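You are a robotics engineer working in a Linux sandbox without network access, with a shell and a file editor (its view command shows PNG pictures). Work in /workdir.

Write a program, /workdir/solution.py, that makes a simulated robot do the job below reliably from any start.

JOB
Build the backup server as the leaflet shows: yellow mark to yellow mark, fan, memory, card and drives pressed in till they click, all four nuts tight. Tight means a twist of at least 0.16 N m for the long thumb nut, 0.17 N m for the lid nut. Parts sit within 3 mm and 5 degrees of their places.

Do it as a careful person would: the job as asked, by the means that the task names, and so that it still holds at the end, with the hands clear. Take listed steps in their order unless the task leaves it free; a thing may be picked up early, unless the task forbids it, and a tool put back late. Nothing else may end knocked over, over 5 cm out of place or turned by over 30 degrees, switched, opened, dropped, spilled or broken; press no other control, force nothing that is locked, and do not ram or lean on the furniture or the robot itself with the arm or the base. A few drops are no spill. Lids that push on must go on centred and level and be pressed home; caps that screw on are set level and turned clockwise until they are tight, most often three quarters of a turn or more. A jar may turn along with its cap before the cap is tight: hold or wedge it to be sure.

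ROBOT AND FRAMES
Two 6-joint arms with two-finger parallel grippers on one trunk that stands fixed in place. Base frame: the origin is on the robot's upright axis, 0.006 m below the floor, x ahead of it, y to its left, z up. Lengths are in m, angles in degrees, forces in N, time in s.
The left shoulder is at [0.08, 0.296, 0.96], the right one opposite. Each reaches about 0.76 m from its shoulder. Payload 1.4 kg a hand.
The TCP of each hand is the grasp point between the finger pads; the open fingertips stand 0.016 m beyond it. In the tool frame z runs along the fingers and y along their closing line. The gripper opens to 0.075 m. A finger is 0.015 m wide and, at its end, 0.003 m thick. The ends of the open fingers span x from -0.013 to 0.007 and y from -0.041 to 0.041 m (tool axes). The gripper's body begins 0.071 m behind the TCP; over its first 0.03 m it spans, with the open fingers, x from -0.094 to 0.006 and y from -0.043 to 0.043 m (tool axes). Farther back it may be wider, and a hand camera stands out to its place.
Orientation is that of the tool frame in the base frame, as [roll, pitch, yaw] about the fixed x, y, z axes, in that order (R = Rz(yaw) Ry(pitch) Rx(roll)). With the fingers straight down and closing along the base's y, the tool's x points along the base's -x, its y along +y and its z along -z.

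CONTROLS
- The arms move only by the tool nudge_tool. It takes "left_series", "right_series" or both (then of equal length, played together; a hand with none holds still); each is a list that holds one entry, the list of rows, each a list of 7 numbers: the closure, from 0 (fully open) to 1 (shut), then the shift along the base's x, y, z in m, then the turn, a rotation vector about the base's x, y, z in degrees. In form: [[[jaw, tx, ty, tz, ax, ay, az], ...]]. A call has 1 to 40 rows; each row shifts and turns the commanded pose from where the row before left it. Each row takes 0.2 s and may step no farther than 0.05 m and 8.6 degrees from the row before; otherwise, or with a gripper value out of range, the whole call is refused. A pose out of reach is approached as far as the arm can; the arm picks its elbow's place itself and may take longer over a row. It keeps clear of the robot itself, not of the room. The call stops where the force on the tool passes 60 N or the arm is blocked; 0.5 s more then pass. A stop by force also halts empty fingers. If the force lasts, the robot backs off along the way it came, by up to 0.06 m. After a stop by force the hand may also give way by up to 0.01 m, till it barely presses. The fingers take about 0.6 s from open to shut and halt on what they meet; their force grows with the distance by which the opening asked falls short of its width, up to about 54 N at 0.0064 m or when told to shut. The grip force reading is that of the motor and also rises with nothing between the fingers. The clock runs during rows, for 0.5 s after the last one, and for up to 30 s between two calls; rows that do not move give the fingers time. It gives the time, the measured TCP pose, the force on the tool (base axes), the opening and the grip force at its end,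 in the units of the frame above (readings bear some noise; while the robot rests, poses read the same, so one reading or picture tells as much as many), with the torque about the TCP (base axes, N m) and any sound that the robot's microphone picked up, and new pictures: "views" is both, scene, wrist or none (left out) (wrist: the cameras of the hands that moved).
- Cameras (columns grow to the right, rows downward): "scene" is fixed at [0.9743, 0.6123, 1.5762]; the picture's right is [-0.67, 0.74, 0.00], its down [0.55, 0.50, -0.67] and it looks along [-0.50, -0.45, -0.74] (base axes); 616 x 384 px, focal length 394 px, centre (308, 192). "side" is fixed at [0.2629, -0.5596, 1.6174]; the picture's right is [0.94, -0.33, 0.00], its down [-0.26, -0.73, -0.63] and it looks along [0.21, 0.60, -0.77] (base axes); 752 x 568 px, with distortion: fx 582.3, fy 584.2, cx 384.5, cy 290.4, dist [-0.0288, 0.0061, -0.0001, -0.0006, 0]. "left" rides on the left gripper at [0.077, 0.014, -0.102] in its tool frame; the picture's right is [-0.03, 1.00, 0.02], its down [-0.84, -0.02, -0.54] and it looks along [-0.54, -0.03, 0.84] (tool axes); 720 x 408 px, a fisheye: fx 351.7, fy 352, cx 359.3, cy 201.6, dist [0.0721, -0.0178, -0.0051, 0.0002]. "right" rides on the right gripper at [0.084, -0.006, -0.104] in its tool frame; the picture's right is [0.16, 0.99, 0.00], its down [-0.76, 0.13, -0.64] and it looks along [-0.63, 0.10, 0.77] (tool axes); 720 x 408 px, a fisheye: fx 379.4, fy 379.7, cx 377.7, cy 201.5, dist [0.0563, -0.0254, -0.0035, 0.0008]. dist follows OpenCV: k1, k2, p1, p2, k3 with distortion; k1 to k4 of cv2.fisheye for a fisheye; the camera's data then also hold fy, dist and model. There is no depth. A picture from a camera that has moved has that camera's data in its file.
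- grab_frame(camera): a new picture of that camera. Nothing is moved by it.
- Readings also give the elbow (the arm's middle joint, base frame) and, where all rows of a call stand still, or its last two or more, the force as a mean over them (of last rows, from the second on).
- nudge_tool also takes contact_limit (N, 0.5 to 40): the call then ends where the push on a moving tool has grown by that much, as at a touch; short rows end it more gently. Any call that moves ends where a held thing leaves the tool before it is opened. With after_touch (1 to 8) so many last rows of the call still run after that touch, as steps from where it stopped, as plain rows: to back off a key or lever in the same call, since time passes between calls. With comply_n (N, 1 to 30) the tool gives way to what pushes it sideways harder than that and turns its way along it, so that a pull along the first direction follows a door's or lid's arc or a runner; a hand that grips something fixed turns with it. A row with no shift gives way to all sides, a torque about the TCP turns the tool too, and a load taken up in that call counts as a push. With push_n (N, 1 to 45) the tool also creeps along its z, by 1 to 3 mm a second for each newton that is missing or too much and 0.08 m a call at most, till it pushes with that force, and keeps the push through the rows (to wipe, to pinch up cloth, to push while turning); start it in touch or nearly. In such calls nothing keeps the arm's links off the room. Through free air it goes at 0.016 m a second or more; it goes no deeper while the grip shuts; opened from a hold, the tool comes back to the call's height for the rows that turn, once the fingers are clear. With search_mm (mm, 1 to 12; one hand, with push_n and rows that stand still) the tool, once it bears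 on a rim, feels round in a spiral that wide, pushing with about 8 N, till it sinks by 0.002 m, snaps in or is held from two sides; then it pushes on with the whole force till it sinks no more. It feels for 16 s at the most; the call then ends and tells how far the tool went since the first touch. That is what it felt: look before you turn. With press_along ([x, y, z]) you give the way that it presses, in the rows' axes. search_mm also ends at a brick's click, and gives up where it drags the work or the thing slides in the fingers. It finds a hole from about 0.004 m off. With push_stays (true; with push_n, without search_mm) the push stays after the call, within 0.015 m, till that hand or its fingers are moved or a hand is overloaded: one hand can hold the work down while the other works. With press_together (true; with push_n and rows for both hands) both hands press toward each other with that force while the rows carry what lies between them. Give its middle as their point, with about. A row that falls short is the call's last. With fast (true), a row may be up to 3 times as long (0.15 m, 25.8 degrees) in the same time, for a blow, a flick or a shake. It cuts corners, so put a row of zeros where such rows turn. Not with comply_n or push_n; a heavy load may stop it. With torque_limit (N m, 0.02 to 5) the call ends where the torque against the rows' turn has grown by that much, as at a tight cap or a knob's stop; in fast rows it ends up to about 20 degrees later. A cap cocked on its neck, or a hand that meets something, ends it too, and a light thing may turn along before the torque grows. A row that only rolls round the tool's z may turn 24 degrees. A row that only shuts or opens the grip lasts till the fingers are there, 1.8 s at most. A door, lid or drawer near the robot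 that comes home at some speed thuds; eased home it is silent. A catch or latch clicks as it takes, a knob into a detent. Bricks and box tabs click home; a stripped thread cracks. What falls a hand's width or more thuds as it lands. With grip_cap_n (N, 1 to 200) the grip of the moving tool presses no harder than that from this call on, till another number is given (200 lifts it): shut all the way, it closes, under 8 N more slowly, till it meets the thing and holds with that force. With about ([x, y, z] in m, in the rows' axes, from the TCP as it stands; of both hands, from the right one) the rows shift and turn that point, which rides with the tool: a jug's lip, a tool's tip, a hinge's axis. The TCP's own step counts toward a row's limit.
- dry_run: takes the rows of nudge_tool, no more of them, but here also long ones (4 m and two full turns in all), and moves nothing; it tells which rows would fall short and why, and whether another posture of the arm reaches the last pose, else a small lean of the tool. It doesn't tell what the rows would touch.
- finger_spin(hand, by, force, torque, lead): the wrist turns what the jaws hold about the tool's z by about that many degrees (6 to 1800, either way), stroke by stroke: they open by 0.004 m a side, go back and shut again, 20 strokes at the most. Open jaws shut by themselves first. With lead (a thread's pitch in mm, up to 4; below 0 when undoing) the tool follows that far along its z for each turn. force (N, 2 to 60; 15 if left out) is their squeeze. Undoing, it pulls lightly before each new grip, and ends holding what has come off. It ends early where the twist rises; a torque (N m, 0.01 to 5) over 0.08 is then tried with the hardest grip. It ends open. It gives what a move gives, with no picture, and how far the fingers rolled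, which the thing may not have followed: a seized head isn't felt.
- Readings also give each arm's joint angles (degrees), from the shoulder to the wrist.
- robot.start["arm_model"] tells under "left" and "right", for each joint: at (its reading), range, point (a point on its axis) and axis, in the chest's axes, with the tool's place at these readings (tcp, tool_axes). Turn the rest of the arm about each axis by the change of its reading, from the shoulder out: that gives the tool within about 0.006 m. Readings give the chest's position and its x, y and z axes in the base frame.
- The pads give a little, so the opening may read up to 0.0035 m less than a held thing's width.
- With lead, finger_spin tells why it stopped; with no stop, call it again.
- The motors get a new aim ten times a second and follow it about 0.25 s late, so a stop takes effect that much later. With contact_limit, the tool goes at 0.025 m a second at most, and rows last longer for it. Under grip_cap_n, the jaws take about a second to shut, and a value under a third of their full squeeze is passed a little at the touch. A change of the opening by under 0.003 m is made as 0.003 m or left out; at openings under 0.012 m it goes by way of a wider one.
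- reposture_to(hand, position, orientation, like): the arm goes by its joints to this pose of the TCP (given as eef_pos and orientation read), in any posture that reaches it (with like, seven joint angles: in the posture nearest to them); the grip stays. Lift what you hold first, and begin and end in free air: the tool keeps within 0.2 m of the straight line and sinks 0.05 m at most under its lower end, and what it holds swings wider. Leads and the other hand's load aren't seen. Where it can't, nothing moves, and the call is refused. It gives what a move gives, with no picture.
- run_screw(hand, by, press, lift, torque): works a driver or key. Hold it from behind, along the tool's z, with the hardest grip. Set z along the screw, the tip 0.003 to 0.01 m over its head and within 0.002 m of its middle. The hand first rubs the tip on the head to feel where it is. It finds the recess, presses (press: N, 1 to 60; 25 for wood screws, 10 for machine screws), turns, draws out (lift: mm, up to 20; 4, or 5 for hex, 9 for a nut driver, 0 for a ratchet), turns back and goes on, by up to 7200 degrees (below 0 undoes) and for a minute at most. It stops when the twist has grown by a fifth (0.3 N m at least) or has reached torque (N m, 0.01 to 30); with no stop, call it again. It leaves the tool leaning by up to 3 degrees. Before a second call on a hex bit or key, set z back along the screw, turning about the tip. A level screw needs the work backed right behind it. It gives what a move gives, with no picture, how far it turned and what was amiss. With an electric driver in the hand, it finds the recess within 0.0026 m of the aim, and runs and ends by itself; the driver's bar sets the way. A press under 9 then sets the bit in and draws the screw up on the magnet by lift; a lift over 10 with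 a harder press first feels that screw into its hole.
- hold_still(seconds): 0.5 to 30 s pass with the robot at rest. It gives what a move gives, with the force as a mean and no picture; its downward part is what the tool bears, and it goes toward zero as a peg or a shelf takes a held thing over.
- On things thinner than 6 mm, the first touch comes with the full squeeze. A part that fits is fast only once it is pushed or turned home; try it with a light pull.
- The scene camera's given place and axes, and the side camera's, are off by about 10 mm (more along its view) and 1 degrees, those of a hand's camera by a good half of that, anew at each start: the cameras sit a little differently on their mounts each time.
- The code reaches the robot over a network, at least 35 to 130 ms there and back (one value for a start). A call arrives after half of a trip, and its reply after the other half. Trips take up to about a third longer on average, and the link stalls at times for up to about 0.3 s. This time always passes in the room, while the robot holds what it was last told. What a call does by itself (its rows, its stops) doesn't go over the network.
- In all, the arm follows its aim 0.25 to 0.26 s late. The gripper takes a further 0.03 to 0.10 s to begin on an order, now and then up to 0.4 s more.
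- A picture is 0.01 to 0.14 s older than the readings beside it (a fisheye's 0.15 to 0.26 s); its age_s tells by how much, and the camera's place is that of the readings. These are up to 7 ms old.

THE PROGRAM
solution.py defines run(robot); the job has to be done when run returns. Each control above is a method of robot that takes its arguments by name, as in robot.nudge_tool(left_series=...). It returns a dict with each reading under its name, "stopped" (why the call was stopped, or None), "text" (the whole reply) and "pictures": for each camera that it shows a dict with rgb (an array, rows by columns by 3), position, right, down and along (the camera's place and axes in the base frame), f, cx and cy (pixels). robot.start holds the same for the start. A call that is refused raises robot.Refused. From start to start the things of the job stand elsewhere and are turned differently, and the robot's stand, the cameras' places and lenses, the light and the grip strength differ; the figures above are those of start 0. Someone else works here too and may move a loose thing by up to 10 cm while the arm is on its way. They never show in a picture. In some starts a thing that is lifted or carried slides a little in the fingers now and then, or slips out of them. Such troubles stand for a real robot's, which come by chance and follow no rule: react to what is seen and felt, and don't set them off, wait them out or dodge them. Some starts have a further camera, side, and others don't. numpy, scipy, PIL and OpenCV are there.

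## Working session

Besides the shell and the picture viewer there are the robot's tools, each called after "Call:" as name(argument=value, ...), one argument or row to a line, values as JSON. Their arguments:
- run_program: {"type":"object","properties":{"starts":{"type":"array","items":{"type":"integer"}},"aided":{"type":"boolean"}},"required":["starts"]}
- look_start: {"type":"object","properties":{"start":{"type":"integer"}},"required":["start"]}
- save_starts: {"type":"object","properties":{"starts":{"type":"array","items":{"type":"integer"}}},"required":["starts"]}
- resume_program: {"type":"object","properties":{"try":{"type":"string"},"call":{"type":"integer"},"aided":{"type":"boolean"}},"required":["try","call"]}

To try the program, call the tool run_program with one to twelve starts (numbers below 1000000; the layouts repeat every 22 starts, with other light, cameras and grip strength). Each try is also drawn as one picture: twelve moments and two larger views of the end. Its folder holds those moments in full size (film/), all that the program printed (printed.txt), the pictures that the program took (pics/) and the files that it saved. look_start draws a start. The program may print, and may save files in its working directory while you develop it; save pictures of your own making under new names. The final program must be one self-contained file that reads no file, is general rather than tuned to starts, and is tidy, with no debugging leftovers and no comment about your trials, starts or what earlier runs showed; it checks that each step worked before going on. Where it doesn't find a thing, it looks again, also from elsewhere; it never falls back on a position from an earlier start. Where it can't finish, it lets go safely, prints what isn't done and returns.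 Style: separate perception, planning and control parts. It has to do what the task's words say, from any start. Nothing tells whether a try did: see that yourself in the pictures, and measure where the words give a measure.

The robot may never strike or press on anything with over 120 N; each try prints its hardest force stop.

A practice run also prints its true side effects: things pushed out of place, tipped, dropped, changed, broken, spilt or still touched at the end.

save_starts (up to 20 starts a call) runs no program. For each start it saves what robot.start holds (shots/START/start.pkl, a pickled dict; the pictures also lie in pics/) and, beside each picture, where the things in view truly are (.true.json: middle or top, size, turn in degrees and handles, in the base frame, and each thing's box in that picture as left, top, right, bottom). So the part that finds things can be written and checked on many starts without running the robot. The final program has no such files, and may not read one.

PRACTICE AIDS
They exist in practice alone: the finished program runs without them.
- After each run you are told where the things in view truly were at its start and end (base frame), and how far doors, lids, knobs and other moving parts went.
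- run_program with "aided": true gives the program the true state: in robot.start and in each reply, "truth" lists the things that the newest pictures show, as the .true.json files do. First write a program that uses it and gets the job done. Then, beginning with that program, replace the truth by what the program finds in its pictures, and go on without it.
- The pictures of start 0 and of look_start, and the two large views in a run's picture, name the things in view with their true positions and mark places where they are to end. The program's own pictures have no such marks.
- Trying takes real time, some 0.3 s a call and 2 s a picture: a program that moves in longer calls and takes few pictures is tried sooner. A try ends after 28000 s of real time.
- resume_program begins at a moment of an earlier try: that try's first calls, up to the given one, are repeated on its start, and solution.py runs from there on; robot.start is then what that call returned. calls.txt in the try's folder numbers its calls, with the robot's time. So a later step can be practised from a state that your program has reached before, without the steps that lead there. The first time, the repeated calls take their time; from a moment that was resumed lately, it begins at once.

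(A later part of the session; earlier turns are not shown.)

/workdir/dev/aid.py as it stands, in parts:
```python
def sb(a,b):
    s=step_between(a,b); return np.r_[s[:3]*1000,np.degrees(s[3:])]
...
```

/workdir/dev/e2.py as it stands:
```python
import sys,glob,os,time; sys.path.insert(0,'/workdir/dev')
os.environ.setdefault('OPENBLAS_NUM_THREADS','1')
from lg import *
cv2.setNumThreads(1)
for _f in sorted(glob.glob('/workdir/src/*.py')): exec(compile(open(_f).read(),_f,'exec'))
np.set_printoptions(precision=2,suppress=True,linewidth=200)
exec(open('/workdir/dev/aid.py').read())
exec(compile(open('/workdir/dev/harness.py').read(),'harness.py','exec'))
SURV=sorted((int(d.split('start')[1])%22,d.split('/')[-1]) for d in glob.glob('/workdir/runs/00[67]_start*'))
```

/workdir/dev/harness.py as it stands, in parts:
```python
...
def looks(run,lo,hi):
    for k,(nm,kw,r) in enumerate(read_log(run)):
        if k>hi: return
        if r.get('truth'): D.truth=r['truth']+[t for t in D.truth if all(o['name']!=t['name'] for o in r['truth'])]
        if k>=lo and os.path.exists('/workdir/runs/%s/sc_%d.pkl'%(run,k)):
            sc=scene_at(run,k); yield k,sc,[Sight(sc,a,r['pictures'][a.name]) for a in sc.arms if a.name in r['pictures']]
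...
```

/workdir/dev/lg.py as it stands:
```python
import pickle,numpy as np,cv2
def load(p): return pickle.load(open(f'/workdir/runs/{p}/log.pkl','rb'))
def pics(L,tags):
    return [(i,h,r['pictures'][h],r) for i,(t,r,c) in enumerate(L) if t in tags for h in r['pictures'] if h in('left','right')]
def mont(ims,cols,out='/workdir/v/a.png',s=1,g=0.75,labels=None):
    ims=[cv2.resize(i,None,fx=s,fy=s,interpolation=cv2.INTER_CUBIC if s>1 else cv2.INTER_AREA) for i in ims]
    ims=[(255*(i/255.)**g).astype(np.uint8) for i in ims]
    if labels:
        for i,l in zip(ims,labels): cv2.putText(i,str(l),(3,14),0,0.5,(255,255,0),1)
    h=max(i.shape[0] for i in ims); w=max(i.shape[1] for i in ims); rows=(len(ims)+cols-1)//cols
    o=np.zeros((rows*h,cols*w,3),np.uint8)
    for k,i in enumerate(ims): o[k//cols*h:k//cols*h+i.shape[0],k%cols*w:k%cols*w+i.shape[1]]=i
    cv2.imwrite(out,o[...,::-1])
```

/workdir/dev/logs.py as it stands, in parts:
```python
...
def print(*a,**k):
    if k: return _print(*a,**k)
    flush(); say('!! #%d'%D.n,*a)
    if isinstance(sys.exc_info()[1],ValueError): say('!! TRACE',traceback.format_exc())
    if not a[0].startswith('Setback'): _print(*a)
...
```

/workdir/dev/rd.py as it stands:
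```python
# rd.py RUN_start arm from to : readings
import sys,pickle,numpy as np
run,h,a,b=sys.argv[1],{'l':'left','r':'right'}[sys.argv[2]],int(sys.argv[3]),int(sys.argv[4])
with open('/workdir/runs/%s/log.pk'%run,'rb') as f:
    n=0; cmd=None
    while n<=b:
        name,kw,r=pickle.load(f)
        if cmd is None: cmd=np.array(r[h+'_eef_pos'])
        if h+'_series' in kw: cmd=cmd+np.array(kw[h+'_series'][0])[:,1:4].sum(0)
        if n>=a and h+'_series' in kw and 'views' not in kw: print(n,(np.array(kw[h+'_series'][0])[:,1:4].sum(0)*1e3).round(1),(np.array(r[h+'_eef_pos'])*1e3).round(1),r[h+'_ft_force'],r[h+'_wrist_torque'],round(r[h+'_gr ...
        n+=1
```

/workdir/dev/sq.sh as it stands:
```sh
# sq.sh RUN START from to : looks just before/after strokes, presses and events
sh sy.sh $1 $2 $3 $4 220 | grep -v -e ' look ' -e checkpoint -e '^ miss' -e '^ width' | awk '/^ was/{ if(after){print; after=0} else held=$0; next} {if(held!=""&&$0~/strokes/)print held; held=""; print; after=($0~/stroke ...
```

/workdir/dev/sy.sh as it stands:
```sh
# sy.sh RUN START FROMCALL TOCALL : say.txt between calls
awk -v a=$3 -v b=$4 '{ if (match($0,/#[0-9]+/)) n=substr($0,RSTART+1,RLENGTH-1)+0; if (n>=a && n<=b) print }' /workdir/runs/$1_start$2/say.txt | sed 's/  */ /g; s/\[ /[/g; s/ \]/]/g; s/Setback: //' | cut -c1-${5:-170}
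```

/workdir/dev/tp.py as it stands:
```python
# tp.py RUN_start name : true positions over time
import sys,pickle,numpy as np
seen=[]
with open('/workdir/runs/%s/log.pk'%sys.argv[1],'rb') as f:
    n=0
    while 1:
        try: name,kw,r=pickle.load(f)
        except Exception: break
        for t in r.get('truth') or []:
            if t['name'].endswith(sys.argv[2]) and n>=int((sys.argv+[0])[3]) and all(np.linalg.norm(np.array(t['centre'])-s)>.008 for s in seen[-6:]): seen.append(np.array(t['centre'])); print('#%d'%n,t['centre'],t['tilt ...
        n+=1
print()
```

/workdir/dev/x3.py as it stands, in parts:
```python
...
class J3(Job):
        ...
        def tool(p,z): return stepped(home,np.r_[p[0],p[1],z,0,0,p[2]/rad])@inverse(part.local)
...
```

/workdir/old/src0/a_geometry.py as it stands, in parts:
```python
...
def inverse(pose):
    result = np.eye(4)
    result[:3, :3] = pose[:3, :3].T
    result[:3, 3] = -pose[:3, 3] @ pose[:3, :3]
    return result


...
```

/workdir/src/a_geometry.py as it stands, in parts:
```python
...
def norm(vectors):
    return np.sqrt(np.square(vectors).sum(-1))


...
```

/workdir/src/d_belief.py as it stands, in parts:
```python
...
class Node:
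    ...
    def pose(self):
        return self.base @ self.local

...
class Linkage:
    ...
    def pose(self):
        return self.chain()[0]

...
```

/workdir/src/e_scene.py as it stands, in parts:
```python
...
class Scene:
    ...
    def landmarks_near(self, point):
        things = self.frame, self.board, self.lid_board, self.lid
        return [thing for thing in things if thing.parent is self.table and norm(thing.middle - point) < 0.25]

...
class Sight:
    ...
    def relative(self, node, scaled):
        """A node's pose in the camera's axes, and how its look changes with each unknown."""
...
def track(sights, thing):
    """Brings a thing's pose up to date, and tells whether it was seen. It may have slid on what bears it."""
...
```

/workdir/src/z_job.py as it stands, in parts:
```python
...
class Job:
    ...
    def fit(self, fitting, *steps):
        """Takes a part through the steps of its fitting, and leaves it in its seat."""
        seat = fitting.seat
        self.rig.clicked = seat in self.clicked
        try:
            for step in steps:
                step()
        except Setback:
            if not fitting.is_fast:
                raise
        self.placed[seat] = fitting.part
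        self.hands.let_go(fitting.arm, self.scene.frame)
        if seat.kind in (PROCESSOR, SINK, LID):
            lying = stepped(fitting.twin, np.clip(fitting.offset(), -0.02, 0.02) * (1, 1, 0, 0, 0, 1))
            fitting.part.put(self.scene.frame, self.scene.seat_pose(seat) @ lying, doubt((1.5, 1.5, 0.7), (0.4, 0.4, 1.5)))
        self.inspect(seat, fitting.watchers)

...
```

```bash
cd /workdir/dev; grep -c blocked ../runs/018_*/say.txt | tr '\n' ' '; echo; grep -E '^(\*|!!)' ../runs/018_start104/say.txt | sed 's/Setback: //; s/  */ /g' | cut -c1-150 | head -90
```

```text
../runs/018_start100/say.txt:1 ../runs/018_start104/say.txt:0 ../runs/018_start105/say.txt:1 ../runs/018_start88/say.txt:3 ../runs/018_start89/say.txt:0 ../runs/018_start91/say.txt:0 ../runs/018_start94/say.txt:0 ../runs/018_start97/say.txt:0 ../runs/018_start98/say.txt:1 ../runs/018_start99/say.txt:0 
* survey #16 scale 1.030
* pick #16 sink r(lean 0 off 0 wedge 0) slant 6
* set down #43 [ 0.41 -0.28 0.75] off [ 0. -0. -1.] (3, 0, 0)
* pick #43 nut l(lean 10 off 1 wedge 0) slant 10
* set down #68 [0.4 0.22 0.74] off [ 2. -0. 1.] (2, 0, 0)
* pick #68 nut l(lean 10 off 1 wedge 0) slant 10
* set down #91 [0.4 0.27 0.74] off [-1. 1. -0.] (2, 1, 0)
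* slid #120 frame [0.58 0.02 8.42] [ 0.6 0.01 50.42] off [ 12. -18. -7.]
* slid #149 frame [ 0.61 -0.01 43.56] [ 0.45 0.01 85.56] off [ 4. 0. -1.]
* STEP 0 processor
* pick #149 proce r(lean 10 off 1 wedge 0) slant 10
!! #162 stopped in row 6 (right hand): the held thing left the tool.
* survey #185 scale 1.030
* pick #185 proce r(lean 10 off 1 wedge 0) slant 10
!! #202 stopped in row 16 (right hand): the held thing left the tool.
* survey #224 scale 1.030 proce:None
* survey #242 scale 1.029
* pick #242 proce r(lean 15 off 2 wedge -14) slant 1
!! #257 the fingers have missed the processor.
* pick #260 proce r(lean 21 off 3 wedge -13) slant 8
!! #276 the fingers have missed the processor.
* STEP 1 heat sink
* pick #279 sink r(lean 10 off 2 wedge 0) slant 10
* => sink est 0.2 0.5 7.6 true [ -0.1 -1.8 1.1 -180. 8. ] click False
!! #318 the heat sink is not home yet.
* pick #321 sink r(lean 20 off 3 wedge 0) slant 20
* => sink est 0.2 0.4 7.6 true [ -0.1 -1.8 1.1 -180. 7. ] click False
!! #364 the heat sink is not home yet.
* survey #386 scale 1.029
* pick #386 sink r(lean 20 off 3 wedge 0) slant 21
* => sink est 0.4 0.5 7.7 true [ -0.1 -1.8 1.1 -180. 7. ] click False
!! #430 the heat sink is not home yet.
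* pick #433 sink l(lean 20 off 3 wedge 0) slant 23
* => sink est 0.7 0.5 7.9 true [ 0.8 -1.7 1.1 -180. 7. ] click False
!! #478 the heat sink is not home yet.
* STEP 5 memory module
* pick #481 modul r(lean 0 off 0 wedge 0) slant 9
* => modul est 0.0 0.2 1.3 true [0.2 1.1 1.8 0. 0. ] click True
* STEP 6 memory module
* pick #528 modul r(lean 10 off 26 wedge 0) slant 15
* hand over #543 l(lean 130 off 18 wedge 0)
* hand over #562 r(lean 20 off 21 wedge 0)
!! #640 the memory module has not stayed in its seat.
* survey #661 scale 1.030 modul:None
!! #661 no memory module was within reach.
* survey #681 scale 1.029 modul:None
* survey #699 scale 1.029 modul:None
!! #699 no memory module was within reach.
* survey #719 scale 1.029 modul:None
!! #719 no memory module was within reach.
* STEP 7 network card
* pick #721 card r(lean 98 off 33 wedge -82) slant 20
* hand over #736 l(lean 30 off 3 wedge 0)
* => card est 0.2 0.3 1.3 true [0.5 0.7 1.4 0. 1. ] click True
* slid #812 board [ 0.51 -0.29 -96.25] [ 0.43 -0.28 -96.25] off [-0. -1. 1.]
* STEP 8 backup drive
* pick #812 drive r(lean 30 off 6 wedge 0) slant 30
* hand over #827 l(lean 110 off 33 wedge 0)
!! #832 the backup drive has been moved.
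!! #835 the right arm is hindered by the robot itself.
* survey #856 scale 1.029 modul:None
* hand over #856 l(lean 110 off 33 wedge 0)
* hand over #875 r(lean 30 off 6 wedge 0)
* => drive est 0.2 0.1 0.2 true [ -0.5 0.5 1.1 -180. 0. ] click True
* STEP 9 backup drive
* pick #930 drive r(lean 40 off 8 wedge 0) slant 40
* => drive est 0.4 0.3 0.4 true [ -0.5 0.2 1.1 -180. 0. ] click True
* STEP 5 memory module
* => modul est 0.0 0.2 1.4 true [0.2 0.1 1.8 0. 0. ] click True
* STEP 7 network card
* => card est 0.1 0.2 1.3 true [0.5 0.7 1.4 0. 2. ] click True
* slid #1010 board [ 0.44 -0.28 -94.53] [ 0.51 -0.29 -96.25] off [-11. 12. -2.]
* STEP 10 server lid
* pick #1010 lid l(lean 20 off 4 wedge 0) slant 20
* => lid est 0.4 -1.0 0.1 true [1. 0.1 0.2 0. 0. ] click False
* STEP 11 lid nut
* pick #1056 nut l(lean 0 off 0 wedge 0) slant 1
* => nut est 1.6 1.1 2.8 true [ -0.1 -0.2 3.3 -160. 0. ] click False
* => nut est 0.4 -1.0 0.4 true [ -0.1 -0.2 0.4 124. 0. ] click False
* STEP 12 lid nut
* pick #1159 nut l(lean 10 off 1 wedge 0) slant 12
* set down #1184 [ 0.39 -0.04 0.85] off [-0. 0. -3.] (3, 1, 0)
* pick #1184 nut r(lean 20 off 2 wedge 0) slant 20
!! #1187 the lid nut is no longer where it was.
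* survey #1208 scale 1.029 proce:None sink:None modul:None nut:None
!! #1208 no lid nut was within reach.
* survey #1228 scale 1.029 proce:None sink:None modul:None nut:None
* survey #1246 scale 1.029 proce:None sink:None modul:None nut:(4, 88, 0)
* pick #1246 nut r(lean 20 off 2 wedge 0) slant 68
!! #1249 the lid nut is no longer where it was.
```

```bash
cd /workdir/dev; sh sy.sh 018 104 149 276 200 | grep -v checkpoint; python tp.py 018_start104 processor; python rd.py 018_start104 r 157 163;  python rd.py 018_start104 r 198 202; cat om.py dv.py
```

```text
* slid #149 frame [0.61 -0.01 43.56] [0.45 0.01 85.56] off [4. 0. -1.]
* STEP 0 processor
* pick #149 proce r(lean 10 off 1 wedge 0) slant 10
 #151 look r:frame 0.87/196 d2.7 r:board 0.92/64 d14.0 r:proce 0.95/242 d3.8
 #157 look r:proce 0.88/226 d4.5
 miss [-0.1 0.6 -0.3 0. -0. 0.]
 width 38.6/39.0 9.0
 #162 nudge_tool stopped in row 6 (right hand): the held thing left the tool; the commanded pose is now the measured one | 
!! #162 stopped in row 6 (right hand): the held thing left the tool.
 #165 look MISS proce
 #166 look MISS proce
* survey #185 scale 1.030
* pick #185 proce r(lean 10 off 1 wedge 0) slant 10
 #188 look r:frame 0.79/199 d3.6 r:board 0.97/75 d2.1 r:proce 0.93/242 d1.3
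 #193 look r:proce 0.88/224 d1.3
 miss [-1.6 -0.6 -0.7 -0.1 0.3 0.]
 width 38.2/38.2 9.1
 #201 look r:proce 0.91/219 d1.3
 in hand [0.8 -0. 0.4 -1. -0.6 -0.2]
 #202 nudge_tool stopped in row 16 (right hand): the held thing left the tool; the commanded pose is now the measured one | 
!! #202 stopped in row 16 (right hand): the held thing left the tool.
 #205 look MISS proce
 #206 look r:proce 0.60/142 d22.7
* survey #224 scale 1.030 proce:None
* survey #242 scale 1.029
* pick #242 proce r(lean 15 off 2 wedge -14) slant 1
 #245 look r:frame 0.76/262 d3.8 r:proce 0.99/156 d2.0
 #249 look r:proce 0.97/159 d0.6
 miss [0.5 0.3 0.3 0. -0. -0.]
!! #257 the fingers have missed the processor.
* pick #260 proce r(lean 21 off 3 wedge -13) slant 8
 #262 look r:frame 0.77/243 d3.1 r:proce 0.98/173 d3.9
 #268 look r:proce 0.97/160 d0.9
 miss [-0.9 -0.4 -2.4 0. 0.1 0.1]
!! #276 the fingers have missed the processor.
* STEP 1 heat sink
#0 [0.406, -0.177, 0.763] 0; #110 [0.412, -0.189, 0.763] 0; #200 [0.409, -0.19, 0.798] 0; #202 [0.413, -0.03, 0.764] 16; 
158 [ 1.2 -1.4 -3.3] [ 414.1 -187.   772. ] [-1.5, 0.0, 1.2] [-0.05, 0.03, 0.01] 60.4
159 [ 1.6 -1.1 -1. ] [ 416.6 -186.8  771.6] [1.3, 0.5, 1.1] [-0.03, 0.02, -0.03] 60.4
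160 [-1.1 -1.5 -0.5] [ 415.6 -187.7  770.7] [0.1, 0.0, -0.1] [-0.02, 0.03, -0.02] 60.4
161 [0. 0. 0.] [ 414.6 -188.1  769.7] [1.0, 0.2, 0.7] [-0.03, 0.03, 0.0] 38.6
162 [-0.5 -0.1 35.5] [ 412.5 -188.9  801.5] [-3.5, -1.5, 1.1] [0.01, -0.04, -0.05] 13.4
198 [-0.9  0.3  1.9] [ 409.3 -191.1  772.9] [-1.1, -1.1, -0.3] [0.04, -0.04, 0.02] 59.7
199 [0. 0. 0.] [ 412.  -190.4  774.3] [0.9, 0.8, 0.0] [0.01, -0.04, 0.01] 38.2
200 [ 2.3  0.6 37.7] [ 412.2 -189.   809.2] [-0.5, -1.0, -1.2] [0.02, -0.04, 0.05] 38.2
202 [ 32.2 185.   -5.6] [444.9  -4.7 835.7] [2.3, 0.5, 1.4] [0.0, 0.05, -0.08] 21.6
# om.py RUN start:call[lr][:crop] ... montage of overlays
import sys,cv2,glob,os
from lg import mont
run=sys.argv[1]; ims=[]; L=[]
s=float(os.environ.get('S',0.36)); cols=int(os.environ.get('C',3))
for a in sys.argv[2:]:
    p=a.split(':'); 
    f=f'/workdir/runs/{run}_start{p[0]}/o_{p[1]}.jpg' if p[1][0]!='f' else sorted(glob.glob(f'/workdir/runs/{run}_start{p[0]}/film/*'))[int(p[1][1:])]
    im=cv2.imread(f)[...,::-1]
    if len(p)>2:
        x0,y0,x1,y1=[float(v) for v in p[2].split(',')]; h,w=im.shape[:2]; im=im[int(y0*h):int(y1*h),int(x0*w):int(x1*w)]
    k=1440*s/im.shape[1]; im=cv2.resize(im,None,fx=k,fy=k,interpolation=cv2.INTER_AREA if k<1 else cv2.INTER_CUBIC)
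    ims.append(im); L.append(':'.join(p[:2]))
if os.path.exists('/workdir/v/a.png'): os.remove('/workdir/v/a.png')
mont(ims,cols,labels=L)
# dv.py RUN start:call[:kindword] ... zoomed crops with the belief before the look
from e2 import *
ims=[];L=[]
for a in sys.argv[2:]:
    s,n,*w=a.split(':')
    for k,sc,S in looks('%s_start%s'%(sys.argv[1],s),int(n),int(n)):
        for t in sc.landmarks(): track(S,t)
        P=[t for t in sc.things if t.found and t.kind.name.endswith(w[0].replace('_',' '))] if w else [a.load for a in sc.arms if a.load]
        for si in S:
            p=min(P,key=lambda t:min(norm(t.middle-a.tool.pose[:3,3]) for a in sc.arms))
            c=carry(inverse(si.arm.camera.pose),p.middle); x,y=si.view.project(c); r=int(np.clip(1.7*360*p.kind.model.radius/norm(c),50,200))
            im=cv2.getRectSubPix(dots(si,[p]),(2*r+1,2*r+1),(float(np.clip(round(x),0,719)),float(np.clip(round(y),0,407)))); ims.append(cv2.resize(im,(300,300),interpolation=cv2.INTER_CUBIC)); L.append(a+si.arm.name[0])
mont(ims,min(len(ims),4),labels=L)
```

```bash
cd /workdir; for f in runs/01[0-8]_*/say.txt; do awk -v f=$f '/STEP 0/{on=1} /STEP 1 /{on=0} on&&/pick #/{p++} on&&/left the tool|slipped/{l++} END{if(p)printf "%s:%d/%d ",substr(f,6,12),l,p}' $f; done; echo; grep -l 'left the tool' runs/01[4-8]_*/say.txt | while read f; do awk -v f=$f '/STEP/{s=$3} /^\* (pick|hand|set|=>)/{a=$2} /!!.*left the tool/{printf "%s:step%s:%s ",substr(f,6,12),s,a}' $f; done
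```

```text
016_start44/:0/1 016_start45/:0/1 016_start47/:0/1 016_start48/:0/1 016_start53/:0/1 016_start55/:0/1 016_start62/:0/1 016_start78/:0/2 017_start66/:0/1 017_start70/:0/1 017_start71/:0/1 017_start73/:0/1 017_start74/:0/1 017_start81/:0/1 017_start85/:0/3 017_start87/:0/1 018_start100:0/1 018_start104:4/4 018_start105:0/1 018_start88/:0/1 018_start89/:0/1 018_start91/:0/1 018_start94/:0/1 018_start97/:0/1 018_start98/:0/1 018_start99/:0/1 
016_start47/:step1:pick 016_start53/:step11:=> 017_start71/:step2:=> 017_start81/:step2:=> 017_start81/:step2:=> 017_start81/:step3:=> 017_start81/:step3:=> 017_start87/:step3:=> 017_start87/:step3:=> 017_start87/:step3:=> 018_start100:step2:=> 018_start100:step9:pick 018_start104:step0:pick 018_start104:step0:pick 018_start88/:step2:=> 018_start89/:step2:=> 018_start94/:step2:=> 018_start99/:step3:=> 
```

```bash
cd /workdir/dev; python dv.py 018 104:201 104:245:processor 104:249:processor 104:268:processor 104:1184:lid_nut 104:1187:lid_nut 104:1249:lid_nut; python rd.py 018_start104 r 250 256; sh sq.sh 018 104 562 640
```

```text
250 [ 0.9  0.9 -3.3] [412.9 -35.4 777.1] [-0.4, 0.3, 1.0] [0.03, 0.07, -0.02] 60.0
251 [ 0.2  1.1 -0.8] [414.  -35.5 776. ] [3.3, 2.6, 0.2] [-0.02, 0.05, -0.05] 60.0
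252 [-0.6  0.8  0.6] [413.6 -34.5 773.7] [2.4, 1.0, -0.5] [-0.04, -0.02, -0.05] 60.0
253 [-0.  -0.6  3.1] [411.3 -35.7 774.1] [-2.0, -1.2, -0.5] [0.01, 0.0, 0.0] 60.0
254 [2.2 1.2 2.7] [413.4 -33.8 777.1] [-4.7, -2.1, -0.5] [0.0, 0.01, -0.04] 60.0
255 [0. 0. 0.] [417.9 -25.1 786.3] [0.2, 0.7, 1.5] [0.03, -0.01, -0.04] 0.0
256 [0. 0. 0.] [415.7 -30.3 782.8] [0.7, 0.3, 0.4] [0.02, -0.02, -0.02] 53.9
 in hand [-1.1 -0.1 0.3 0.4 1.6 0.7]
* hand over #562 r(lean 20 off 21 wedge 0)
 in hand [-1.2 -0.3 -0.9 0.2 -0. -0.]
 vantage True el 22 d 0.29 apart 101 cpu 0.1
 z12.7 est [-0.3 -0.7 13.3 -0.1 0.3 0.] true [-0.9 0.2 14.3 0. 0.]
 strokes 5 z 7.6 7.3 5.0 4.7 4.7
 z4.7 est [-0.1 -1.5 6.7 0.2 -0. -0.2] true [-0.8 -0.8 7.6 0. 1.]
 strokes 1 z -0.2
 z-0.2 est [-3.4 6.1 0. 1.3 0.8 0.3] true [-3.3 5.8 0.9 0. 2.]
 strokes 1 z -1.7
 z-1.7 est [-0.7 4.9 -0.6 2.2 0.5 -0.1] true [-1.3 5. 0.9 0. 3.]
 strokes 1 z -0.7
 z-0.7 est [0.1 5.1 -0.4 2.7 0.6 -0.1] true [-0.2 4.1 0.9 0. 3.]
 strokes 1 z -1.1
 z-1.1 est [0.4 5.1 -0.1 3. 0.8 -0.1] true [0.7 4.2 0.9 0. 4.]
 vantage True el 21 d 0.33 apart 92 cpu 0.1
 vantage True el 35 d 0.28 apart 71 cpu 0.1
!! #640 the memory module has not stayed in its seat.
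```

View /workdir/v/a.png

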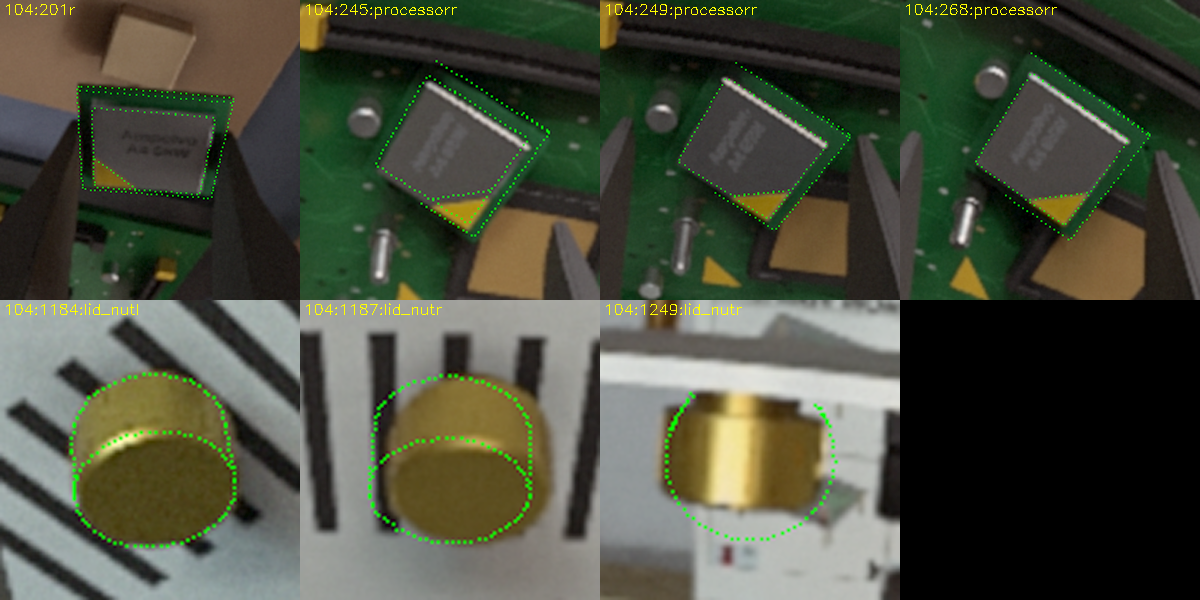

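```bash
cd /workdir/dev; sh sy.sh 018 104 595 616 150; python rd.py 018_start104 r 599 612; cat > q2.py <<'E'
from e2 import *
for k,sc,S in looks('018_start104',1187,1187):
    nut=min((p for p in sc.parts if p.kind is LID_NUT and p.found),key=lambda p:norm(p.middle-S[0].arm.tool.pose[:3,3]))
    print([t.kind.name for t in sc.landmarks_near(nut.middle)], (inverse(sc.lid.pose)@nut.pose)[:3,3]*1e3, nut.parent is sc.table)
    for t in sc.landmarks_near(nut.middle): print(track(S,t))
    print((inverse(sc.lid.pose)@nut.pose)[:3,3]*1e3)
    for lw in None,AT_REST:
        f=S[0].fit(nut,lw); print(f.score,f.count,f.share,sb(S[0].relative(nut,1)[0],f.pose))
E
python q2.py; sh sy.sh 018 104 1184 1187
```

```text
 #597 look l:frame 0.80/176 d0.1 r:frame 0.71/144 d1.0 l:modul 0.87/205 d1.0 r:modul 0.87/149 d0.5
 was [0.6 -0.5 12.7] est [-0.3 -0.7 13.3 -0.1 0.3 0.] true [-0.9 0.2 14.3 0. 0.]
 strokes 5 z 7.6 7.3 5.0 4.7 4.7
 #604 look l:frame 0.81/178 d0.2 r:frame 0.71/145 d2.2 r:modul 0.86/155 d0.7 l:modul 0.72/178 d1.0
 was [-0.3 -1. 4.7] est [-0.1 -1.5 6.7 0.2 -0. -0.2] true [-0.8 -0.8 7.6 0. 1.]
 strokes 1 z -0.2
 #611 look l:frame 0.81/164 d0.0 r:frame 0.75/149 d1.4 r:modul 0.90/154 d0.9 l:modul 0.70/146 d1.0
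 was [-3. 5. -0.2] est [-3.4 6.1 0. 1.3 0.8 0.3] true [-3.3 5.8 0.9 0. 2.]
 strokes 1 z -1.7
599 [ -7.2  -5.5 -10.8] [511.8 -33.2 792.1] [-0.4, -0.8, 3.2] [0.14, 0.0, 0.02] 6.0
600 [-4.7 -0.2 -2.3] [510.7 -31.9 792. ] [5.1, 2.3, 1.7] [0.16, 0.0, 0.08] 6.0
601 [ -6.4  -5.6 -18.7] [510.8 -32.6 789.9] [-5.0, -3.7, 8.2] [0.2, 0.0, -0.02] 6.0
602 [-2.7 -6.7 -3.6] [511.6 -34.3 789.9] [2.8, 0.6, 8.6] [0.18, -0.02, -0.03] 6.0
603 [6.2 3.2 1.7] [511.3 -33.5 789.7] [-10.0, -5.8, 7.4] [0.43, -0.17, 0.06] 6.0
605 [13.4 15.2 35.6] [511.2 -31.8 792.3] [8.6, 3.5, 0.7] [0.02, 0.09, -0.01] 6.0
606 [-2.  -0.5  0.9] [510.8 -31.8 792.4] [3.7, 1.4, 0.8] [0.03, 0.06, 0.03] 6.0
607 [-1.9 -0.4  0.8] [510.  -31.5 794.1] [2.3, 0.6, 0.7] [0.05, -0.08, -0.02] 6.0
608 [-0.4 -1.8 -0.8] [507.  -33.7 794.3] [0.1, 0.0, -0.1] [0.0, -0.01, -0.03] 6.0
609 [ 2.9 -0.1 -5.9] [506.4 -35.9 788. ] [10.4, 5.6, -0.4] [-0.07, 0.06, -0.07] 6.0
610 [ -6.3  -6.2 -13.3] [505.2 -36.4 784.5] [-0.6, -0.4, 2.6] [0.1, 0.01, -0.02] 6.0
612 [11.6  7.8 12. ] [506.8 -34.9 785.6] [9.1, 4.7, 0.5] [0.0, 0.07, 0.03] 6.0
['server frame'] [ 61.04 -63.1    1.31] True
True
[ 63.31 -62.43   1.31]
0.4296593964099884 92 1.0 [ 3.17  0.08 -5.7  -0.27  2.1   3.03]
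0.36020246148109436 90 1.0 [ 2.38 -0.13 -7.28  5.77  6.69 -3.54]
 #1184 look l:nut 0.76/92 d0.8
* set down #1184 [0.39 -0.04 0.85] off [-0. 0. -3.] (3, 1, 0)
* pick #1184 nut r(lean 20 off 2 wedge 0) slant 20
 #1187 look r:frame 0.88/32 d2.1 MISS nut
!! #1187 the lid nut is no longer where it was.
```

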